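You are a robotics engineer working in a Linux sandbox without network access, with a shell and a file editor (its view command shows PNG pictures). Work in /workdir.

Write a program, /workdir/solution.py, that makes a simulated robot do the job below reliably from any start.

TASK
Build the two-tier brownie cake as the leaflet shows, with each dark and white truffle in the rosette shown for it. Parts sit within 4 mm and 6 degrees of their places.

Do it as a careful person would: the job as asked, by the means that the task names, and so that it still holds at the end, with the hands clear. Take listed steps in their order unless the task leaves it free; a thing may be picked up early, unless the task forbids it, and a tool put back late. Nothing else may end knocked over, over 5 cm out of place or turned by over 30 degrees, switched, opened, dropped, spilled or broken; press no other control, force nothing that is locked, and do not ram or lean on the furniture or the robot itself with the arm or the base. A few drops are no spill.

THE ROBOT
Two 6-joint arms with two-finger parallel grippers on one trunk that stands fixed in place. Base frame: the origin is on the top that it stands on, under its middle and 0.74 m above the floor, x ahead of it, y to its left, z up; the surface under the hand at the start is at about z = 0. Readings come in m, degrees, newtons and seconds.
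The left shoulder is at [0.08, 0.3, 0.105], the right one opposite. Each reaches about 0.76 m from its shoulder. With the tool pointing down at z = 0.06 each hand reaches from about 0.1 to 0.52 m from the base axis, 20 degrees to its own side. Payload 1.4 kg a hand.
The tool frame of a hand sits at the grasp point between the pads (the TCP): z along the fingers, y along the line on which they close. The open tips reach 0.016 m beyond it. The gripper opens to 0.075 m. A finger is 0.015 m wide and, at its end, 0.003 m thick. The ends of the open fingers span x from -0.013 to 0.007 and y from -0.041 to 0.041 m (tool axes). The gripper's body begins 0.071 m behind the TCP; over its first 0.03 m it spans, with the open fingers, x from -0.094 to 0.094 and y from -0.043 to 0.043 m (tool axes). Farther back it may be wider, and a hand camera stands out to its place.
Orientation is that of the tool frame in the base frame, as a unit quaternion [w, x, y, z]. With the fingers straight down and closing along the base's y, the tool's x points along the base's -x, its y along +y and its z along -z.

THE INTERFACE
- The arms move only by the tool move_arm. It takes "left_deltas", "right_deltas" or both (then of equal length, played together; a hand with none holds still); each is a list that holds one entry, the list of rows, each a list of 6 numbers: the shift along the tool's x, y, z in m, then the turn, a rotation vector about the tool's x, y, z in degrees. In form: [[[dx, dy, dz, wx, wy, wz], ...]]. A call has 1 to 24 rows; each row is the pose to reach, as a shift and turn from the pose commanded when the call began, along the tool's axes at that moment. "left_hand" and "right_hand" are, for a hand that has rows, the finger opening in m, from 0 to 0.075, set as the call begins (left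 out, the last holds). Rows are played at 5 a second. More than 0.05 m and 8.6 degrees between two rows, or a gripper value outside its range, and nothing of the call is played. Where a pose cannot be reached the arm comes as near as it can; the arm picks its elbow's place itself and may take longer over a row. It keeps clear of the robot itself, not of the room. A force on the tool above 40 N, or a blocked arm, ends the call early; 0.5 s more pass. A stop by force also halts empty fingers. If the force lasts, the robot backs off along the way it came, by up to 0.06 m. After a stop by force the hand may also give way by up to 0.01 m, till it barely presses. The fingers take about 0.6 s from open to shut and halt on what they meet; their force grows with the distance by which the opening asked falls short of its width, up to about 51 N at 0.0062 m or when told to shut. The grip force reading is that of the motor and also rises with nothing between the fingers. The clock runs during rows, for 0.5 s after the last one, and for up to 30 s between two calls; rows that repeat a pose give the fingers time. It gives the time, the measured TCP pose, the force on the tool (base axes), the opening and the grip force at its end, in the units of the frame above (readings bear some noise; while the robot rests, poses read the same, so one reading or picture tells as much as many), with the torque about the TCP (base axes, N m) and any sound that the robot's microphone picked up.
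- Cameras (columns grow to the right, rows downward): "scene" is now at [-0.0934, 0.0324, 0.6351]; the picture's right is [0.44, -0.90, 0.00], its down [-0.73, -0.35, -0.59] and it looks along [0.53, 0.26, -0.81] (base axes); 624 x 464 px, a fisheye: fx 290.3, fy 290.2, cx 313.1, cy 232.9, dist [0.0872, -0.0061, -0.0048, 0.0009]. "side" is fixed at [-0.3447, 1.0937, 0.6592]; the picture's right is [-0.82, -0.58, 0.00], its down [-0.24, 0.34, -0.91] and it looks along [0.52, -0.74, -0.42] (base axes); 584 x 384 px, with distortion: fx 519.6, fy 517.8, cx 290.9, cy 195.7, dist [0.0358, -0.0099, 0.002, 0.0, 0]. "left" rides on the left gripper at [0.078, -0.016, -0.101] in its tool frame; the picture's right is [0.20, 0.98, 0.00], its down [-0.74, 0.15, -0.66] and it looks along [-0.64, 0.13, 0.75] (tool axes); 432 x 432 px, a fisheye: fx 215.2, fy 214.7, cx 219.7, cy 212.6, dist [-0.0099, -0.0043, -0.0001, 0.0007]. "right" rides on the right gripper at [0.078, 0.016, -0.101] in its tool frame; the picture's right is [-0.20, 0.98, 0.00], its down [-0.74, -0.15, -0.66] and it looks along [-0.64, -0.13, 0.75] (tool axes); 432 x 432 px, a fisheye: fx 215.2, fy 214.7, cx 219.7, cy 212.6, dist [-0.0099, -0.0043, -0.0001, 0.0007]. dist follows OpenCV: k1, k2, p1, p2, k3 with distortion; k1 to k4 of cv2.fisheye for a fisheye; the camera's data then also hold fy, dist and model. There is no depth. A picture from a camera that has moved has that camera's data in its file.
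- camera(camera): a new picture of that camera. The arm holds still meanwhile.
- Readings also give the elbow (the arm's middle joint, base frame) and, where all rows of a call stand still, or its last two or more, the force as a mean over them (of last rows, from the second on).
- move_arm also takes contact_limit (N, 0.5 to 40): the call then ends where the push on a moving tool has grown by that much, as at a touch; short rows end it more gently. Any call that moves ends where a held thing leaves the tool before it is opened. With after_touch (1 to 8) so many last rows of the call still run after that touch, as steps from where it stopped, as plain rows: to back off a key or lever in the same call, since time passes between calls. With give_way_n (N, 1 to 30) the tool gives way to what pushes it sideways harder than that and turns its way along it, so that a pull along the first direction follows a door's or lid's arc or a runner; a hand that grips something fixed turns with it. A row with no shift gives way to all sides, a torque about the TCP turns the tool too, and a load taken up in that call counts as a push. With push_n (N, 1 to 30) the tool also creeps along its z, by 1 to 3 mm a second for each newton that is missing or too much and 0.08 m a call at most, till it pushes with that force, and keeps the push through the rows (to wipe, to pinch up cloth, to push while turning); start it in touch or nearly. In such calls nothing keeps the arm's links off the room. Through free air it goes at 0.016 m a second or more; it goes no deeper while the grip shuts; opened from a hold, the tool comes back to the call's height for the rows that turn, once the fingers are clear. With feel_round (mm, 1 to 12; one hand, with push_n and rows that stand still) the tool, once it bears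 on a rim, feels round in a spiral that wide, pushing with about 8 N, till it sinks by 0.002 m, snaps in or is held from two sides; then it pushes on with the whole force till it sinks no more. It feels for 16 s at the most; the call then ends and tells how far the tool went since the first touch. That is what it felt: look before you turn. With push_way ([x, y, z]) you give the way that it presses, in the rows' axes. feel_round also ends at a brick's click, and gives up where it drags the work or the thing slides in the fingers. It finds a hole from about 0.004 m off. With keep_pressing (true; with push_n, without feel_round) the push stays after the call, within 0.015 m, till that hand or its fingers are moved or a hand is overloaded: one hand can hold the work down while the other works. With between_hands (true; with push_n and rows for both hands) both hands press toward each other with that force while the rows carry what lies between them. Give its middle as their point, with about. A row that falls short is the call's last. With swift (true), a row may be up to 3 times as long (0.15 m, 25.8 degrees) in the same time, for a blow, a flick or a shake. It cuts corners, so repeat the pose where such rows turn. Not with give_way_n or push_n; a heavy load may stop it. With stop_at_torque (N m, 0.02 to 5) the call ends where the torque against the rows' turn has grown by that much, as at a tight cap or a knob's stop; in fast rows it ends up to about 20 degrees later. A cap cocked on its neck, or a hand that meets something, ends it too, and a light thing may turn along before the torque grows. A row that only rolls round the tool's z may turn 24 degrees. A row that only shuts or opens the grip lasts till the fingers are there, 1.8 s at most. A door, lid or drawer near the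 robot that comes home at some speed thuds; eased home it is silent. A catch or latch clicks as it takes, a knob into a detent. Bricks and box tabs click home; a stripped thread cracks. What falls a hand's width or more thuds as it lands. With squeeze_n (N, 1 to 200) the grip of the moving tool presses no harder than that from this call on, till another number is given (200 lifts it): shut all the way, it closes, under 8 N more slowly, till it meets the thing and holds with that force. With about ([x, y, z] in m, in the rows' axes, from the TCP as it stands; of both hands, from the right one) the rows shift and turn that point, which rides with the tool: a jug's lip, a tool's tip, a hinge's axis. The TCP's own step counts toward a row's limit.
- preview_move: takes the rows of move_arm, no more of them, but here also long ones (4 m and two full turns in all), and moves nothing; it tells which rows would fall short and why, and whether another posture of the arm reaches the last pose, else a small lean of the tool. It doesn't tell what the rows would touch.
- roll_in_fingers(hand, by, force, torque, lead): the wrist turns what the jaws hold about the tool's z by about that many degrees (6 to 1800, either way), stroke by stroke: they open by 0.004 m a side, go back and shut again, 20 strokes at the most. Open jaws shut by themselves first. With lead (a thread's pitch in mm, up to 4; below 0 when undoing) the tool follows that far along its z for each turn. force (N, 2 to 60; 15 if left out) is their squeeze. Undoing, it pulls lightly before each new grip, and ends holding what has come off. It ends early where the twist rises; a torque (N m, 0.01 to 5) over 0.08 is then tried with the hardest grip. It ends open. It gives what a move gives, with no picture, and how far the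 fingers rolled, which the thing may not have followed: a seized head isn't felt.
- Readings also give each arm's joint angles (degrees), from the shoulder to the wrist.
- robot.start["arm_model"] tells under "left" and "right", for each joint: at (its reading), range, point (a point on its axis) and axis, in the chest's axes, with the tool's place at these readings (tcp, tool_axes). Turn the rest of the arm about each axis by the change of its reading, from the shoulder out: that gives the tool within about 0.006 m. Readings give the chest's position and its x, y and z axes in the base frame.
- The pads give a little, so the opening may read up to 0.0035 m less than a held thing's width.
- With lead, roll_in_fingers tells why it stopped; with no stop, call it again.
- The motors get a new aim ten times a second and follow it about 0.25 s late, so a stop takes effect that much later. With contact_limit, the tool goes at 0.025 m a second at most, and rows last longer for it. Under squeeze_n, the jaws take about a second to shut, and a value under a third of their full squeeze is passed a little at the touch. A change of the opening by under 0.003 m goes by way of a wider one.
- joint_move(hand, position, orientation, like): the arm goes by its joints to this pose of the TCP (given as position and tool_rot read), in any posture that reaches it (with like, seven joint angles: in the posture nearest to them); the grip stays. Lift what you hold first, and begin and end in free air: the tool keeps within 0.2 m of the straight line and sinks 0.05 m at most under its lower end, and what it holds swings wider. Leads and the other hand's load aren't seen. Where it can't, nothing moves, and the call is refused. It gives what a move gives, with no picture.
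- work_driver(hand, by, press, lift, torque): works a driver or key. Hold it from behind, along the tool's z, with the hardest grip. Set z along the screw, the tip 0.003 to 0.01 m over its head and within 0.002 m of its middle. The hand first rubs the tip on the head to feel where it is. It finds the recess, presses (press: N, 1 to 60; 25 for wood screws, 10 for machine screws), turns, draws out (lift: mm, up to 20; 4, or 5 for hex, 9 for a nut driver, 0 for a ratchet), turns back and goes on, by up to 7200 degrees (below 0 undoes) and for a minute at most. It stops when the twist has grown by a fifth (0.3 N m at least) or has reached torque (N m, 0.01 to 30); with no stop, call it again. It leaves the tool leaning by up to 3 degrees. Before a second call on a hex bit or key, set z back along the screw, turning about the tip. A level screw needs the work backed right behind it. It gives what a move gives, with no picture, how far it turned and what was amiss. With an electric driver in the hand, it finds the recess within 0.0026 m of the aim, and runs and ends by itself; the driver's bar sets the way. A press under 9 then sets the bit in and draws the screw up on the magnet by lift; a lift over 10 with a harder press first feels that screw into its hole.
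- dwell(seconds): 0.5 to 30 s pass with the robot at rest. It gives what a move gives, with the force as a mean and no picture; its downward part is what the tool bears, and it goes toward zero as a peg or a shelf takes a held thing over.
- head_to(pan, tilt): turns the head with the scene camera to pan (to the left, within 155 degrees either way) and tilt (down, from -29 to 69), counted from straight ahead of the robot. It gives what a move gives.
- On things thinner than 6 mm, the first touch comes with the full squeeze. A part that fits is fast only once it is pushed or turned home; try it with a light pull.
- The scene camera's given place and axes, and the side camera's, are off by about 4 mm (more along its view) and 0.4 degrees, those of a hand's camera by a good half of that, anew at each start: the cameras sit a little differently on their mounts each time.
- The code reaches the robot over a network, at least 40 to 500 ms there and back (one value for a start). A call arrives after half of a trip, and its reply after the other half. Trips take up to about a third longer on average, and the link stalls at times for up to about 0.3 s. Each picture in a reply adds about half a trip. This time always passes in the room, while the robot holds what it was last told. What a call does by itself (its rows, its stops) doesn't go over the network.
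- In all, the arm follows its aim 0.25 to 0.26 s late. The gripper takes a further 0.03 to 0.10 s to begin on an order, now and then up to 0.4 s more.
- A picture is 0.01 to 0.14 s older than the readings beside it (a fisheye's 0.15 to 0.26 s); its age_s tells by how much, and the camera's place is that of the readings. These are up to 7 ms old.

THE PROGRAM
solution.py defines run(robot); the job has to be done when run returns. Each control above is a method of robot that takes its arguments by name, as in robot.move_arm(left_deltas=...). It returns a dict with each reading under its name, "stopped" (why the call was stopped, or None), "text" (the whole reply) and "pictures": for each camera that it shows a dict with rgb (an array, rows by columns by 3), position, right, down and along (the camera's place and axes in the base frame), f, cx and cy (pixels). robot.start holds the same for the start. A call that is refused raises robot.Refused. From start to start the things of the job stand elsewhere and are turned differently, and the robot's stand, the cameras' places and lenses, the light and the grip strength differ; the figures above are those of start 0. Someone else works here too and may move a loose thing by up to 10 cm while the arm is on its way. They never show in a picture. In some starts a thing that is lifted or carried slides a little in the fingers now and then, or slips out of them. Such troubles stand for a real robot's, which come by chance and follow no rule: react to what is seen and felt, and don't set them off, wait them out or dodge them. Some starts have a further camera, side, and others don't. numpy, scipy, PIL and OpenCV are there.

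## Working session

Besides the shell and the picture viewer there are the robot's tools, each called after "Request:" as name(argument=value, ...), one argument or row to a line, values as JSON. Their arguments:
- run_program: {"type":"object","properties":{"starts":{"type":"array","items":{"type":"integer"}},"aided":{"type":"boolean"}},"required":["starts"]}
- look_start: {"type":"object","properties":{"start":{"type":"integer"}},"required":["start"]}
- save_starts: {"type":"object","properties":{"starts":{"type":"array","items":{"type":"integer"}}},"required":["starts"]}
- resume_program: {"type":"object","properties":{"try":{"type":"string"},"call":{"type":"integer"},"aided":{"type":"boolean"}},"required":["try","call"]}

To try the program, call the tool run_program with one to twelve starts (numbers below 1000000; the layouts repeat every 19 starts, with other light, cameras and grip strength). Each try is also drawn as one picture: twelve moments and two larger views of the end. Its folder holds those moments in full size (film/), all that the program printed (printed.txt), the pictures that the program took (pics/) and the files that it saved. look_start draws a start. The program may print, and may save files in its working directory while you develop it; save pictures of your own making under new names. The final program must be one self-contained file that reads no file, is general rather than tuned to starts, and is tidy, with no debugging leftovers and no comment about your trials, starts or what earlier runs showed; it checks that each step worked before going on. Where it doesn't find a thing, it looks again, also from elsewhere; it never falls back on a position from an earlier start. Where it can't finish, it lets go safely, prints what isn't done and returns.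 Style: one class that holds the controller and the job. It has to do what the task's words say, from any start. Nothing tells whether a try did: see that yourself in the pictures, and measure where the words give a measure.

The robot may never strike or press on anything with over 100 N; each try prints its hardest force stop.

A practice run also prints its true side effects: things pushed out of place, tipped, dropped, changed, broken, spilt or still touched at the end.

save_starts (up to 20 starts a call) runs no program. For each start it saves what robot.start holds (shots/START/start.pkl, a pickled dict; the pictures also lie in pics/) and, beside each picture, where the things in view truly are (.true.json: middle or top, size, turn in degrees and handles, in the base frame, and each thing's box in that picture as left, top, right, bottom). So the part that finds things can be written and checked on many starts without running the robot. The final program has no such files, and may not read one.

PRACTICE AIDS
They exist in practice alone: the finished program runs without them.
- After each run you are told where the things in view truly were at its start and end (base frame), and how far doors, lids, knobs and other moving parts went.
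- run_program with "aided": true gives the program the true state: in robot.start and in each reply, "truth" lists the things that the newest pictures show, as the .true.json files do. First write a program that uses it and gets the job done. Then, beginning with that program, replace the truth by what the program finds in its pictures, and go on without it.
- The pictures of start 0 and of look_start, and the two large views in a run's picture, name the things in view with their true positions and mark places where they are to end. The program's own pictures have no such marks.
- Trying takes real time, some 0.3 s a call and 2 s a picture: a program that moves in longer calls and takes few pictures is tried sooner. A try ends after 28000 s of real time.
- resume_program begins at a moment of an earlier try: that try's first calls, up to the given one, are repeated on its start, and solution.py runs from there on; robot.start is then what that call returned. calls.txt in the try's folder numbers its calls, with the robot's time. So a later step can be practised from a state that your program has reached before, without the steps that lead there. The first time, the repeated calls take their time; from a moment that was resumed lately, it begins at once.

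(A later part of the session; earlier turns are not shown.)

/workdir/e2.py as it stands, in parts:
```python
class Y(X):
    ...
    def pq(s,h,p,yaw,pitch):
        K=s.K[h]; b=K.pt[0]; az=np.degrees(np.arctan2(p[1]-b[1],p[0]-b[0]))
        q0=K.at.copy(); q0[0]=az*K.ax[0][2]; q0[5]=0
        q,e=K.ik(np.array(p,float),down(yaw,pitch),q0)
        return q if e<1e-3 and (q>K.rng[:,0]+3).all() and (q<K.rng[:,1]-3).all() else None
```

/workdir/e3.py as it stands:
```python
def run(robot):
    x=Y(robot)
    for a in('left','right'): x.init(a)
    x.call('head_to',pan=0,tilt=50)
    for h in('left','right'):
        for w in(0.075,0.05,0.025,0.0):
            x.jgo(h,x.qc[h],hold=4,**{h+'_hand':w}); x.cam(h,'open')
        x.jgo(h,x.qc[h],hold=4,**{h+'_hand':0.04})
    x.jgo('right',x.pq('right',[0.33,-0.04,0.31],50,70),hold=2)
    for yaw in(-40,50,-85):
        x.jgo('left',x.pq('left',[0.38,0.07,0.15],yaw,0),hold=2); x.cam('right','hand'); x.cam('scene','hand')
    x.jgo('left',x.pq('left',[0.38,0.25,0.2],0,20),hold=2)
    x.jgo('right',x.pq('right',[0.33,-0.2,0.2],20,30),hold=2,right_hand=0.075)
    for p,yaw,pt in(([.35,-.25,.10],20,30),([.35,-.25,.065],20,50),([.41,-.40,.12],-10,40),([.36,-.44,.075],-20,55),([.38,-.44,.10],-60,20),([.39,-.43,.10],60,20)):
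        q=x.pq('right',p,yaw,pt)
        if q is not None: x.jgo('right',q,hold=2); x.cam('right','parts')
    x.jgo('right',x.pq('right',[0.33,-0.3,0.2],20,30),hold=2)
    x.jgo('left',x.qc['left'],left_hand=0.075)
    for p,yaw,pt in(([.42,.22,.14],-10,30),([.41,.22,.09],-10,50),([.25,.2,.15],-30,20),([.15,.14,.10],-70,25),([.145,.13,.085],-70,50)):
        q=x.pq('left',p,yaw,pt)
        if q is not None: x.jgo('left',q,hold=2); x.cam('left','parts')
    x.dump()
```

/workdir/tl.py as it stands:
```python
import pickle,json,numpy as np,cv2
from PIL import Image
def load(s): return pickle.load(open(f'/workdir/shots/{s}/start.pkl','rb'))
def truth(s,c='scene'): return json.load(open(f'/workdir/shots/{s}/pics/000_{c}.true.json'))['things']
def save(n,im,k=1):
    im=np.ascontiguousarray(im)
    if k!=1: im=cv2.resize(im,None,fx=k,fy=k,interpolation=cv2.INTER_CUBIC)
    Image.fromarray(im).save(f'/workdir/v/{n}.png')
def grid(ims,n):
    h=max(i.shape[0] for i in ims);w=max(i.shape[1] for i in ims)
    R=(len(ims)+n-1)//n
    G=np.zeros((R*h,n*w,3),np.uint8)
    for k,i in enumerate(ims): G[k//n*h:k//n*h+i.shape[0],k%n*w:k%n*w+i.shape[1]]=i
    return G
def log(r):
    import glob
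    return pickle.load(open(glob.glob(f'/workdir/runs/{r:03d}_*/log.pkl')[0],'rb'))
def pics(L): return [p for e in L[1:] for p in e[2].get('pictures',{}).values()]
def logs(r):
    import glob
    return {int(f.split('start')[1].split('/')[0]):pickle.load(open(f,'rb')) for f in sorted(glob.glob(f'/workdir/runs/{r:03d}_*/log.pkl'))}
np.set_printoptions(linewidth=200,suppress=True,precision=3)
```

View /workdir/v/a.png

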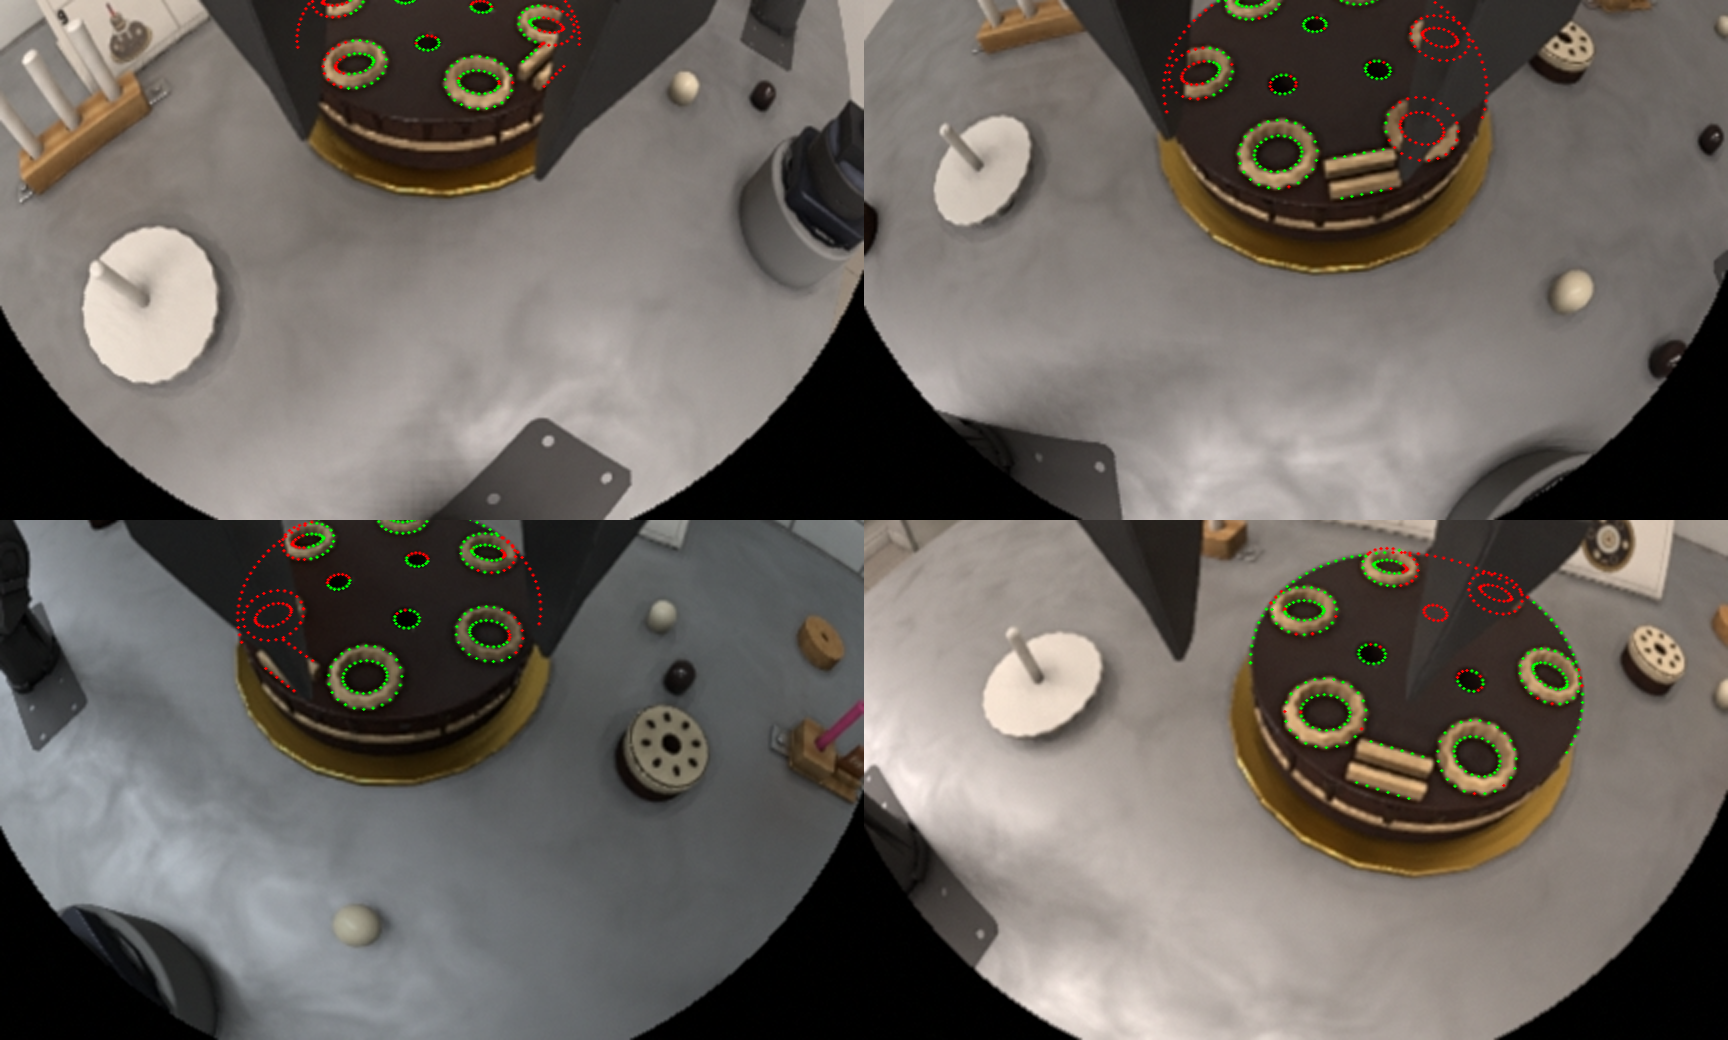

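View /workdir/v/b.png

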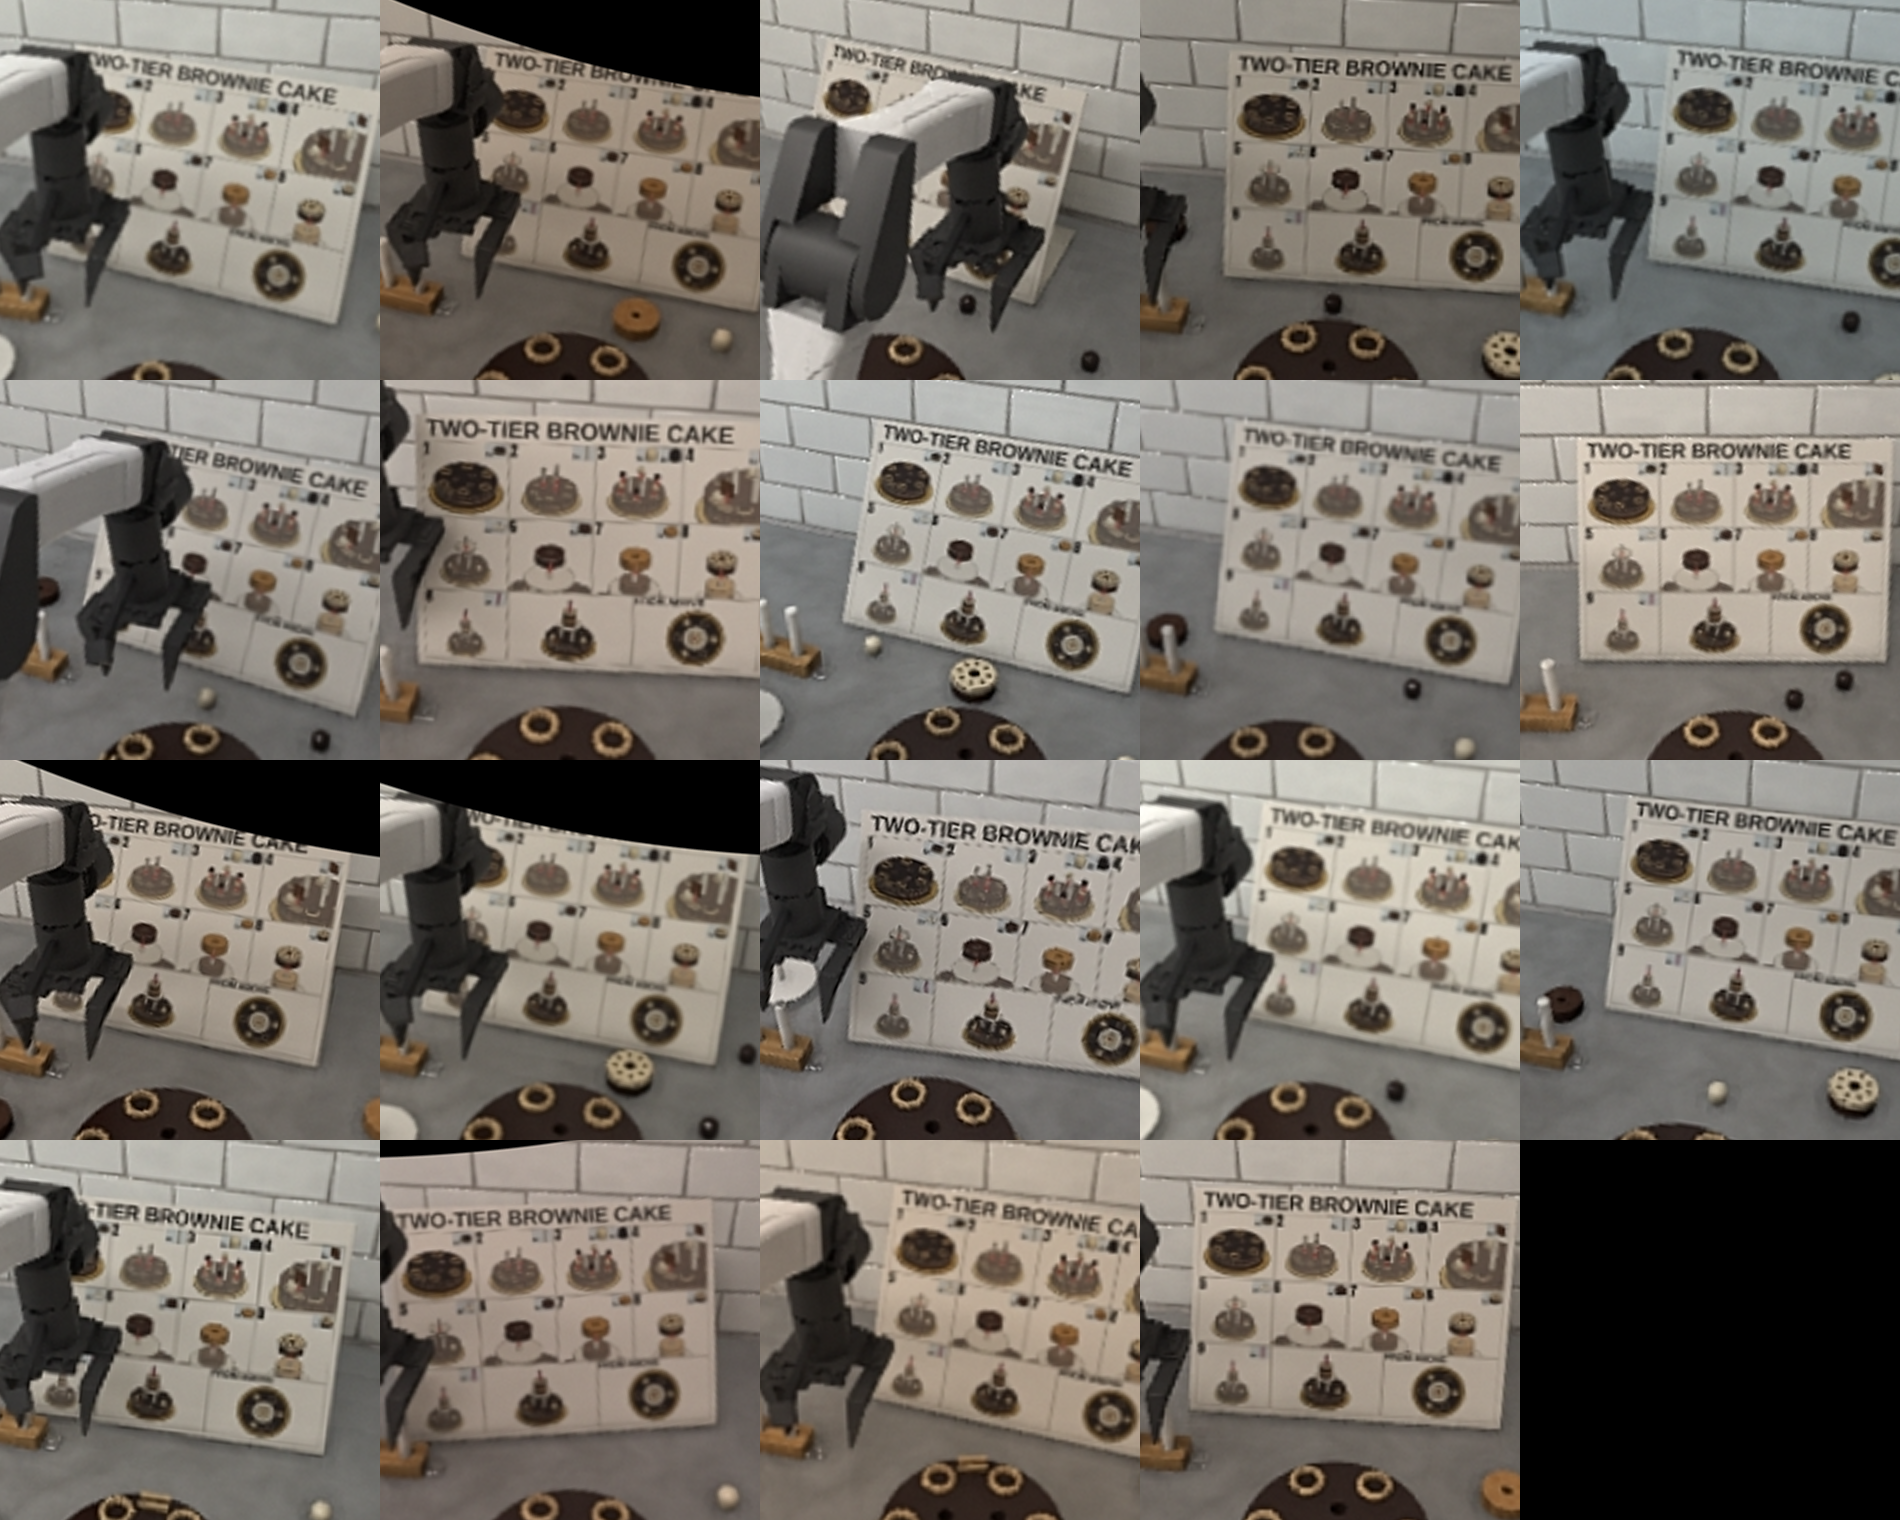

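```bash
cd /workdir; sed -i "s/\[0.38,0.07,0.15\]/[0.36,0.1,0.125]/; s/\[0.33,-0.04,0.31\],50,70/[0.31,-0.06,0.27],50,65/" e3.py; cat base.py kin_body.py e2.py e3.py > solution.py; python3 -c "
from tl import *
exec(open('solution.py').read())
class R: start=load(9)
x=Y(R)
print(x.pq('right',[0.31,-0.06,0.27],50,65),[x.pq('left',[0.36,0.1,0.125],y,0) for y in(-40,50,-85)],x.pq('left',[0.38,0.25,0.2],0,20),x.pq('right',[0.33,-0.2,0.2],20,30),x.pq('right',[0.33,-0.3,0.2],20,30))"
```

```text
[ 40.059 -25.572 113.544  27.358  81.001  -4.233] [array([34.377, 30.556, 65.715, 83.735, 90.003, -5.626]), array([26.868, 21.373, 79.121, 79.512, 90.001, 76.865]), array([ 38.745,  26.665,  71.569,  81.772,  90.003, -46.258])] [ 9.329  4.789 82.198 73.263 93.181  8.773] [ 20.387 -12.514 100.79   61.721  90.195   0.339] [ -3.87  -14.992 102.307  64.849  78.327 -20.965]
```

Request:
run_program(
  starts=[9],
  aided=true,
)

```text
start 9: the program ran to its end; ended at 94 s after 59 calls; force stops 0; side effects: none; picture: runs/008_start9/film.png
truly, at the start (base frame, m): glazed brownie cake middle [0.33, -0.05, 0.031], turned -90.0 degrees; cake pillar middle [0.46, 0.26, 0.052], turned -96.0 degrees; cake pillar middle [0.46, 0.215, 0.052], turned -90.0 degrees; cake pillar middle [0.46, 0.17, 0.052], turned -90.0 degrees; tier plate middle [0.12, 0.102, 0.031], turned 114.0 degrees; brownie layer middle [0.261, 0.149, 0.01], turned -79.0 degrees; coffee sponge layer middle [0.498, -0.43, 0.01], turned -26.0 degrees; iced top layer middle [0.26, -0.449, 0.013], turned -30.0 degrees; pink candle middle [0.385, -0.395, 0.039], turned -90.0 degrees; chocolate plaque middle [0.385, -0.444, 0.022], turned -90.0 degrees; dark truffle middle [0.333, -0.326,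 0.011], turned -113.0 degrees; white truffle middle [0.331, -0.257, 0.011], turned 32.0 degrees; dark truffle middle [0.522, -0.197, 0.011], turned -78.0 degrees; white truffle middle [0.467, -0.299, 0.011], turned -73.0 degrees; dark truffle middle [0.488, -0.128, 0.011], turned -72.0 degrees; white truffle middle [0.121, -0.026, 0.011], turned -58.0 degrees
truly, at the end (base frame, m): glazed brownie cake middle [0.33, -0.05, 0.031], turned -90.0 degrees; cake pillar middle [0.46, 0.26, 0.052], turned -96.0 degrees; cake pillar middle [0.46, 0.215, 0.052], turned -90.0 degrees; cake pillar middle [0.46, 0.17, 0.052], turned -90.0 degrees; tier plate middle [0.12, 0.102, 0.031], turned 114.0 degrees; brownie layer middle [0.261, 0.149, 0.01], turned -79.0 degrees; coffee sponge layer middle [0.498, -0.43, 0.01], turned -26.0 degrees; iced top layer middle [0.26, -0.449, 0.013], turned -30.0 degrees; pink candle middle [0.382, -0.397, 0.039], turned -98.0 degrees; chocolate plaque middle [0.385, -0.444, 0.022], turned -90.0 degrees; dark truffle middle [0.333, -0.326, 0.011], turned -113.0 degrees; white truffle middle [0.331, -0.257, 0.011], turned 32.0 degrees; dark truffle middle [0.522, -0.197, 0.011], turned -78.0 degrees; white truffle middle [0.467, -0.299, 0.011], turned -73.0 degrees; dark truffle middle [0.488, -0.128, 0.011], turned -72.0 degrees; white truffle middle [0.121, -0.026, 0.011], turned -58.0 degrees
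```

```bash
cd /workdir; rm v/a.png v/b.png; python3 -c "
from tl import *; from cam import *
L=log(8); 
def tg(t): return [p for e in L[1:] if e[1].get('tag')==t for p in e[2]['pictures'].values()]
save('a',grid([p['rgb'][::-1,::-1] if p['f']<250 else p['rgb'][:432,100:532] for p in tg('hand')[::2]+tg('hand')[1::2]],3),1.5)
save('b',grid([p['rgb'][::-1,::-1][100:] for p in tg('parts')],4),1.15)
"
```

```text
(no output)
```

View /workdir/v/a.png

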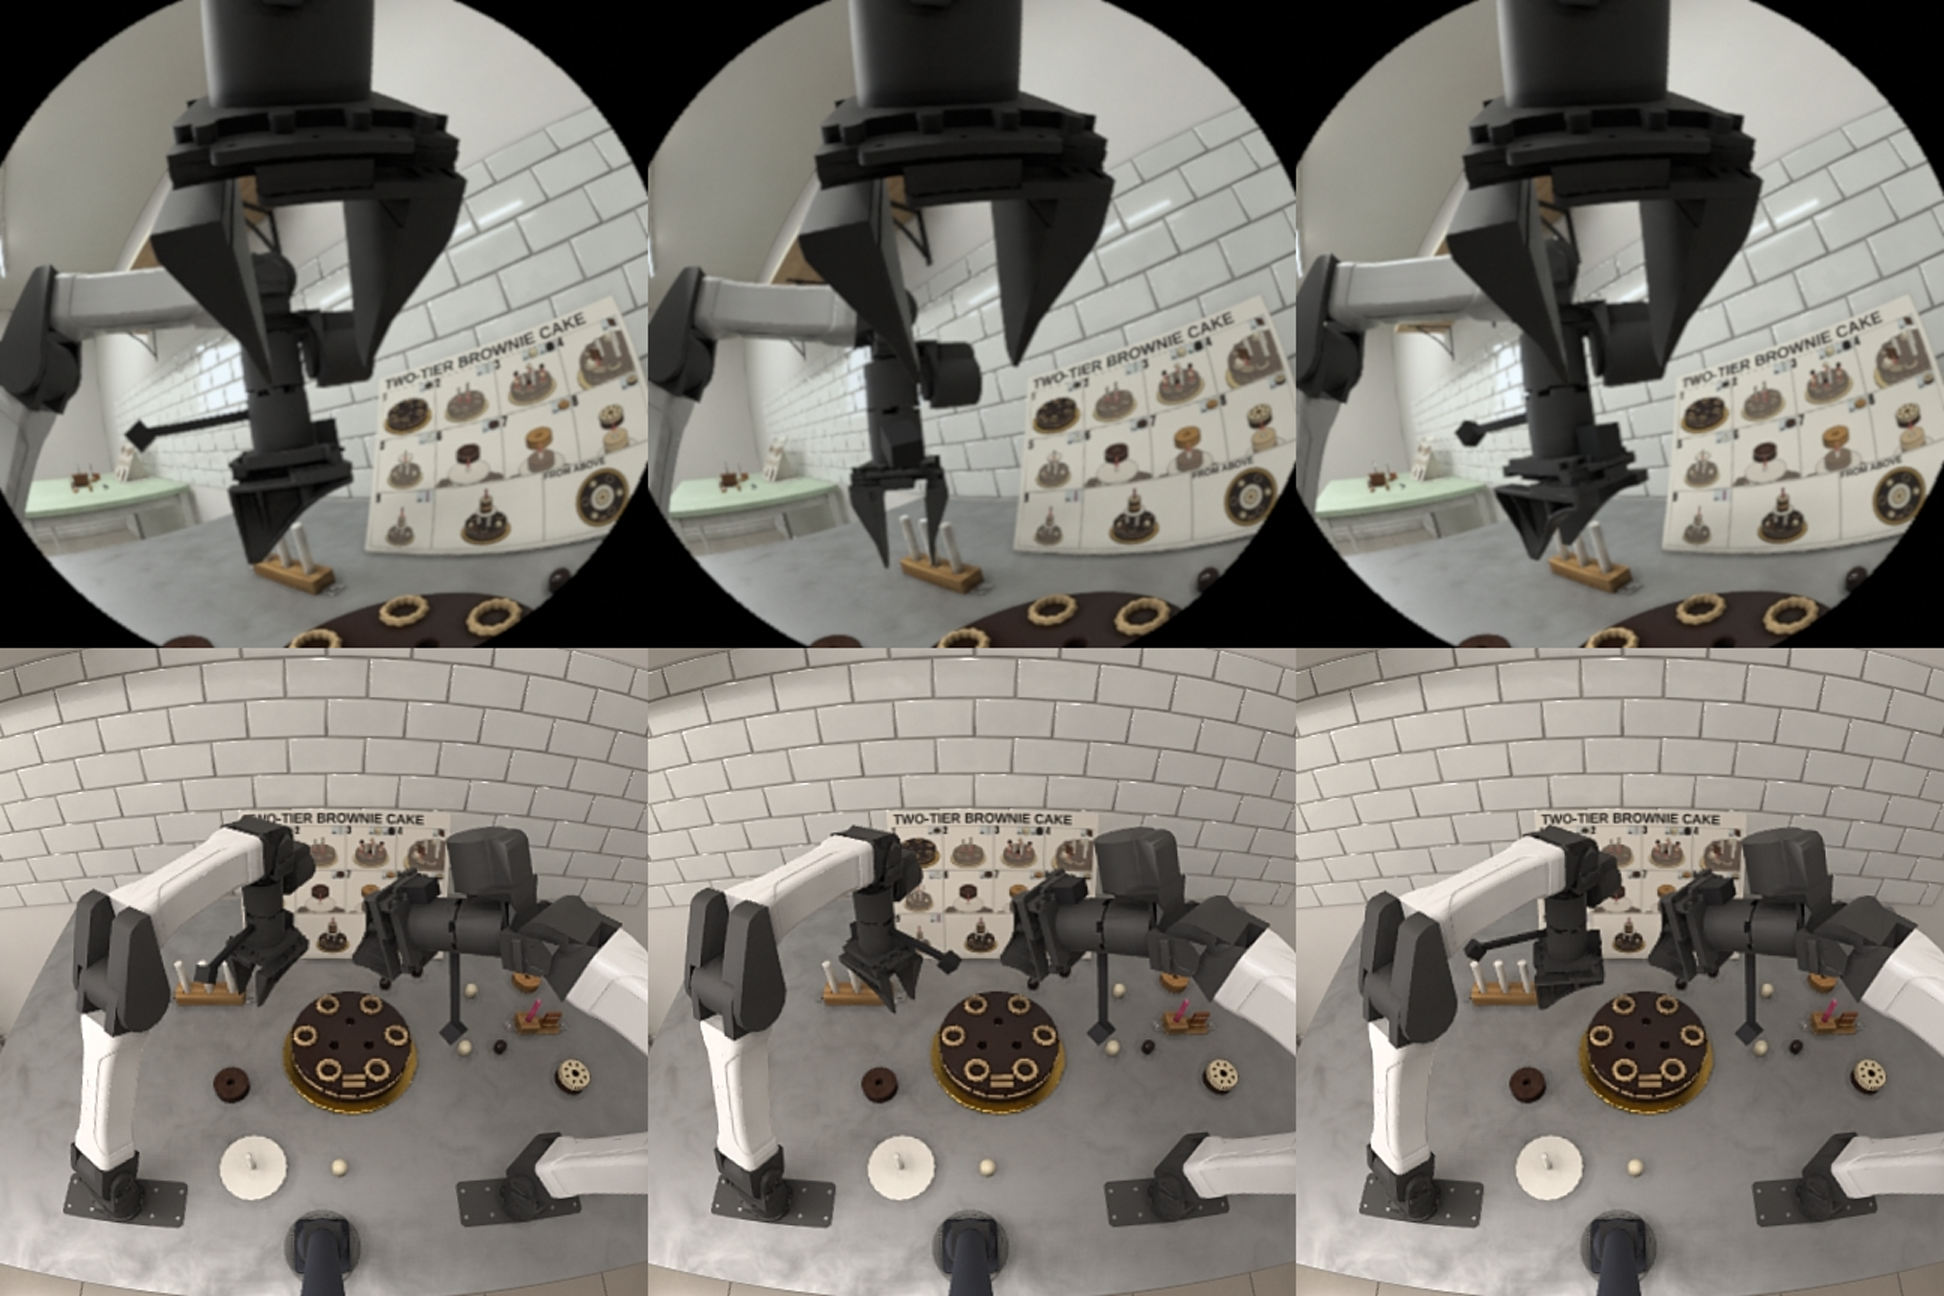

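View /workdir/v/b.png

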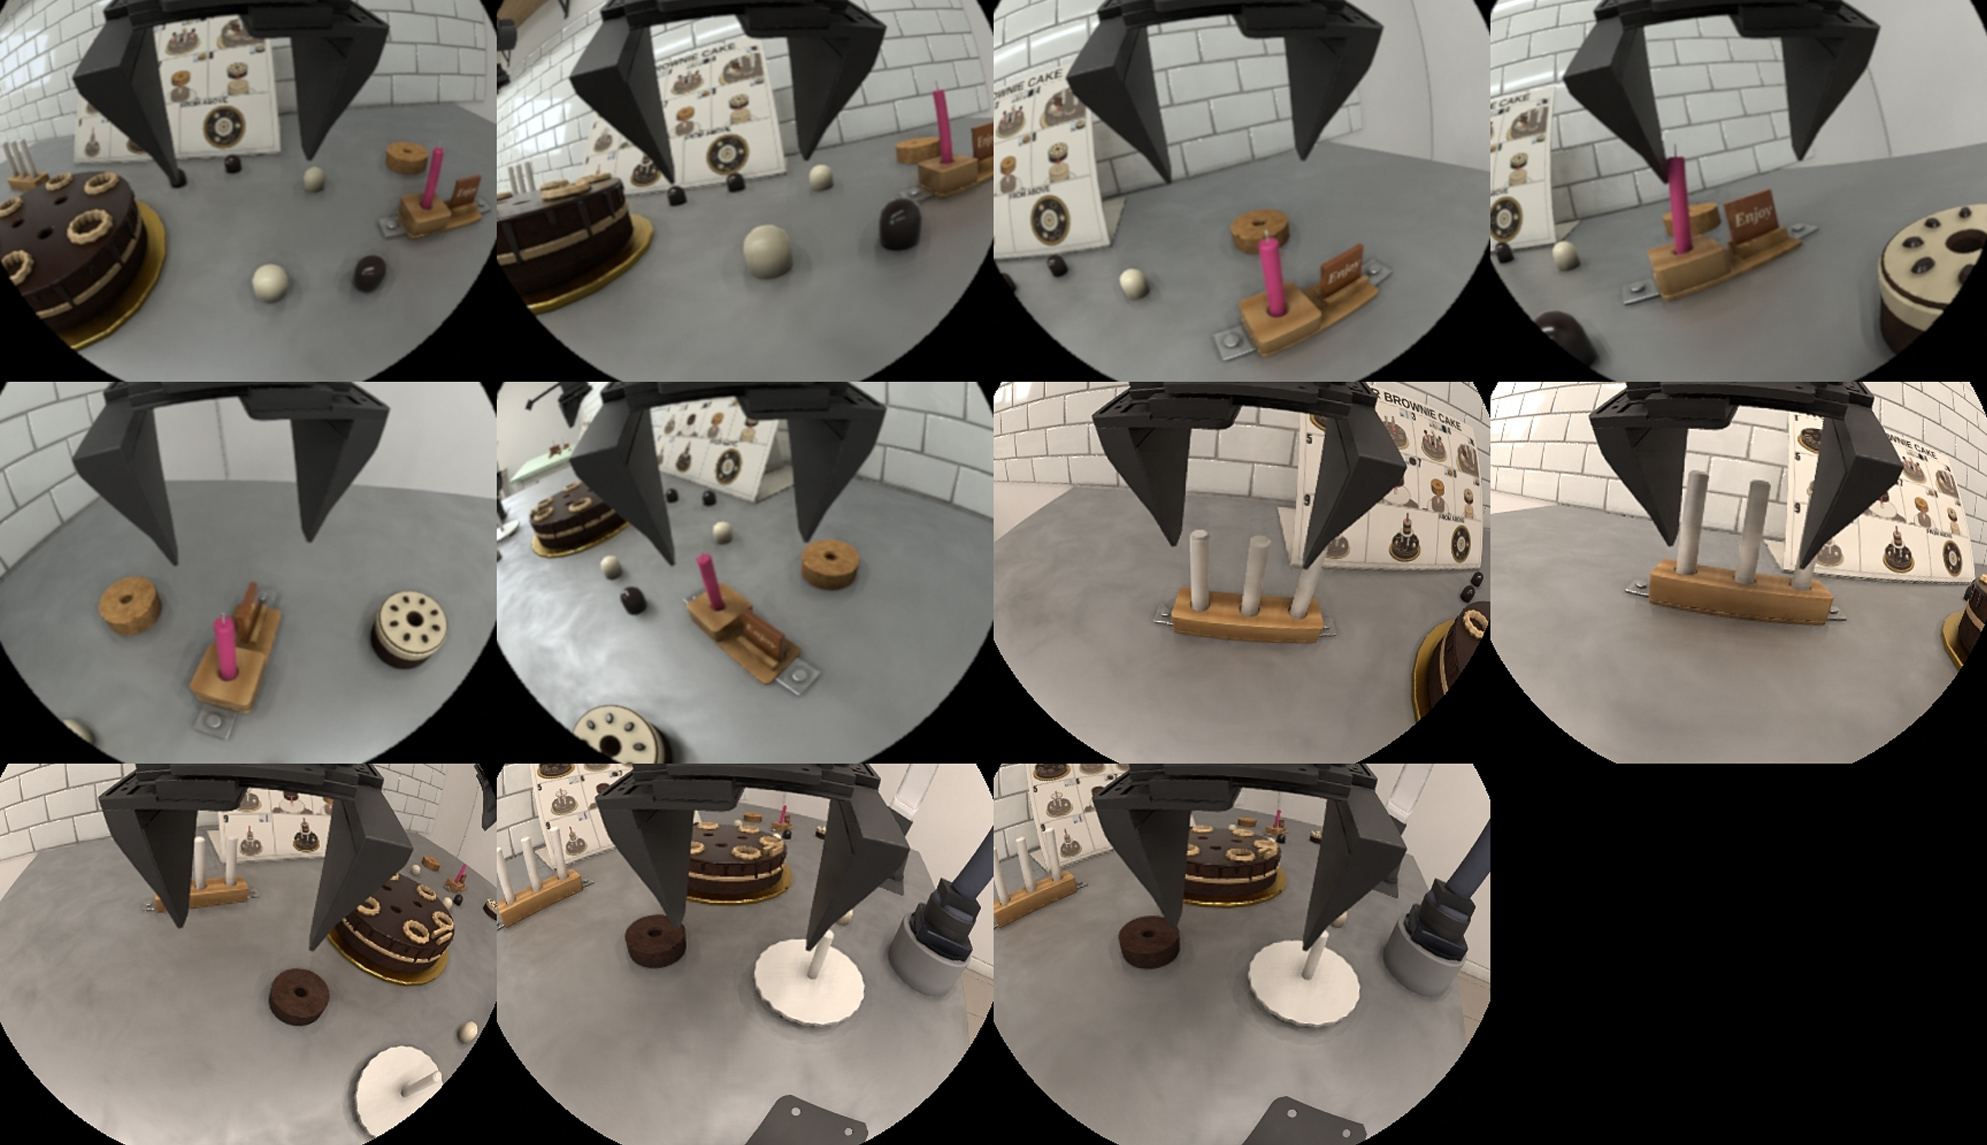

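```bash
cd /workdir; python3 -c "
from tl import *; from cam import *
L=log(8); 
P=[p for e in L[1:] if e[1].get('tag')=='open' for p in e[2]['pictures'].values()]
def g(p):
    im=cv2.resize(((p['rgb'][150:380,50:370]/255.)**.55*255).astype(np.uint8),None,fx=3,fy=3,interpolation=cv2.INTER_CUBIC); return im
save('a',grid([g(P[0]),g(P[2])],2))
print([e[2]['left_grip_width'] for e in L[1:12] if 'left_grip_width' in e[2]])
for e in L[-8:]: print(e[0],e[2].get('stopped'),[ (k,v) for k,v in e[2].items() if 'short' in k or 'reach' in k],e[1].get('qc'),e[2].get('left_joint angles'))
print(L[-2][2]['text'][:300], L[-2][2].keys())
"
```

```text
[0.0749, 0.0749, 0.0749, 0.0749, 0.0498, 0.025, 0.0004]
move_arm None [] [ 13.973 -11.788 135.32    6.543  93.044   2.554] [13.6, -10.7, 0.0, 134.5, 7.6, 92.8, 2.9]
camera None [] None None
move_arm None [] [ 27.587 -21.14  115.883  65.279  89.178  -2.27 ] [26.9, -20.7, 0.0, 117.1, 64.4, 89.5, -2.0]
camera None [] None None
move_arm None [] [ 58.802 -34.359 135.036  54.749  85.295 -10.175] [58.5, -33.7, 0.0, 134.1, 55.6, 85.9, -9.7]
camera None [] None None
move_arm None [('left hand out of reach, approached as far as the arm can', "row 1 (row 1: the arm would meet the robot's body; short by 0.002 m and 3.0 degrees)")] [ 56.393 -61.582 155.475  36.918  79.62   -8.846] [58.6, -35.4, 0.0, 135.3, 54.6, 85.6, -9.7]
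camera None [] None None
time_s: 93.2
left_position: [0.151, 0.1409, 0.1016]
left_tool_rot: [0.185, 0.554, 0.802, -0.125]
left_force: [0.6, -1.3, 2.0]
left_ft_torque: [0.07, 0.0, 0.06]
left_grip_width: 0.0751
left_grip_force: 0.1
left_joint angles: [58.6, -35.4, 0.0, 135.3, 54.6, 85.6, -9.7]
left_elbow: [-0.0072, 0.412, 0.3 dict_keys(['stopped', 'text', 'time_s', 'left_position', 'left_tool_rot', 'left_force', 'left_ft_torque', 'left_grip_width', 'left_grip_force', 'left_joint angles', 'left_elbow', 'left hand out of reach, approached as far as the arm can', 'right_position', 'right_tool_rot', 'right_force', 'right_ft_torque', 'right_grip_width', 'right_grip_force', 'right_joint angles', 'right_elbow', "left joints allow a turn about the tool's z of", 'chest position', 'chest axes', 'head pan, tilt', 'truth', 'pictures'])
```

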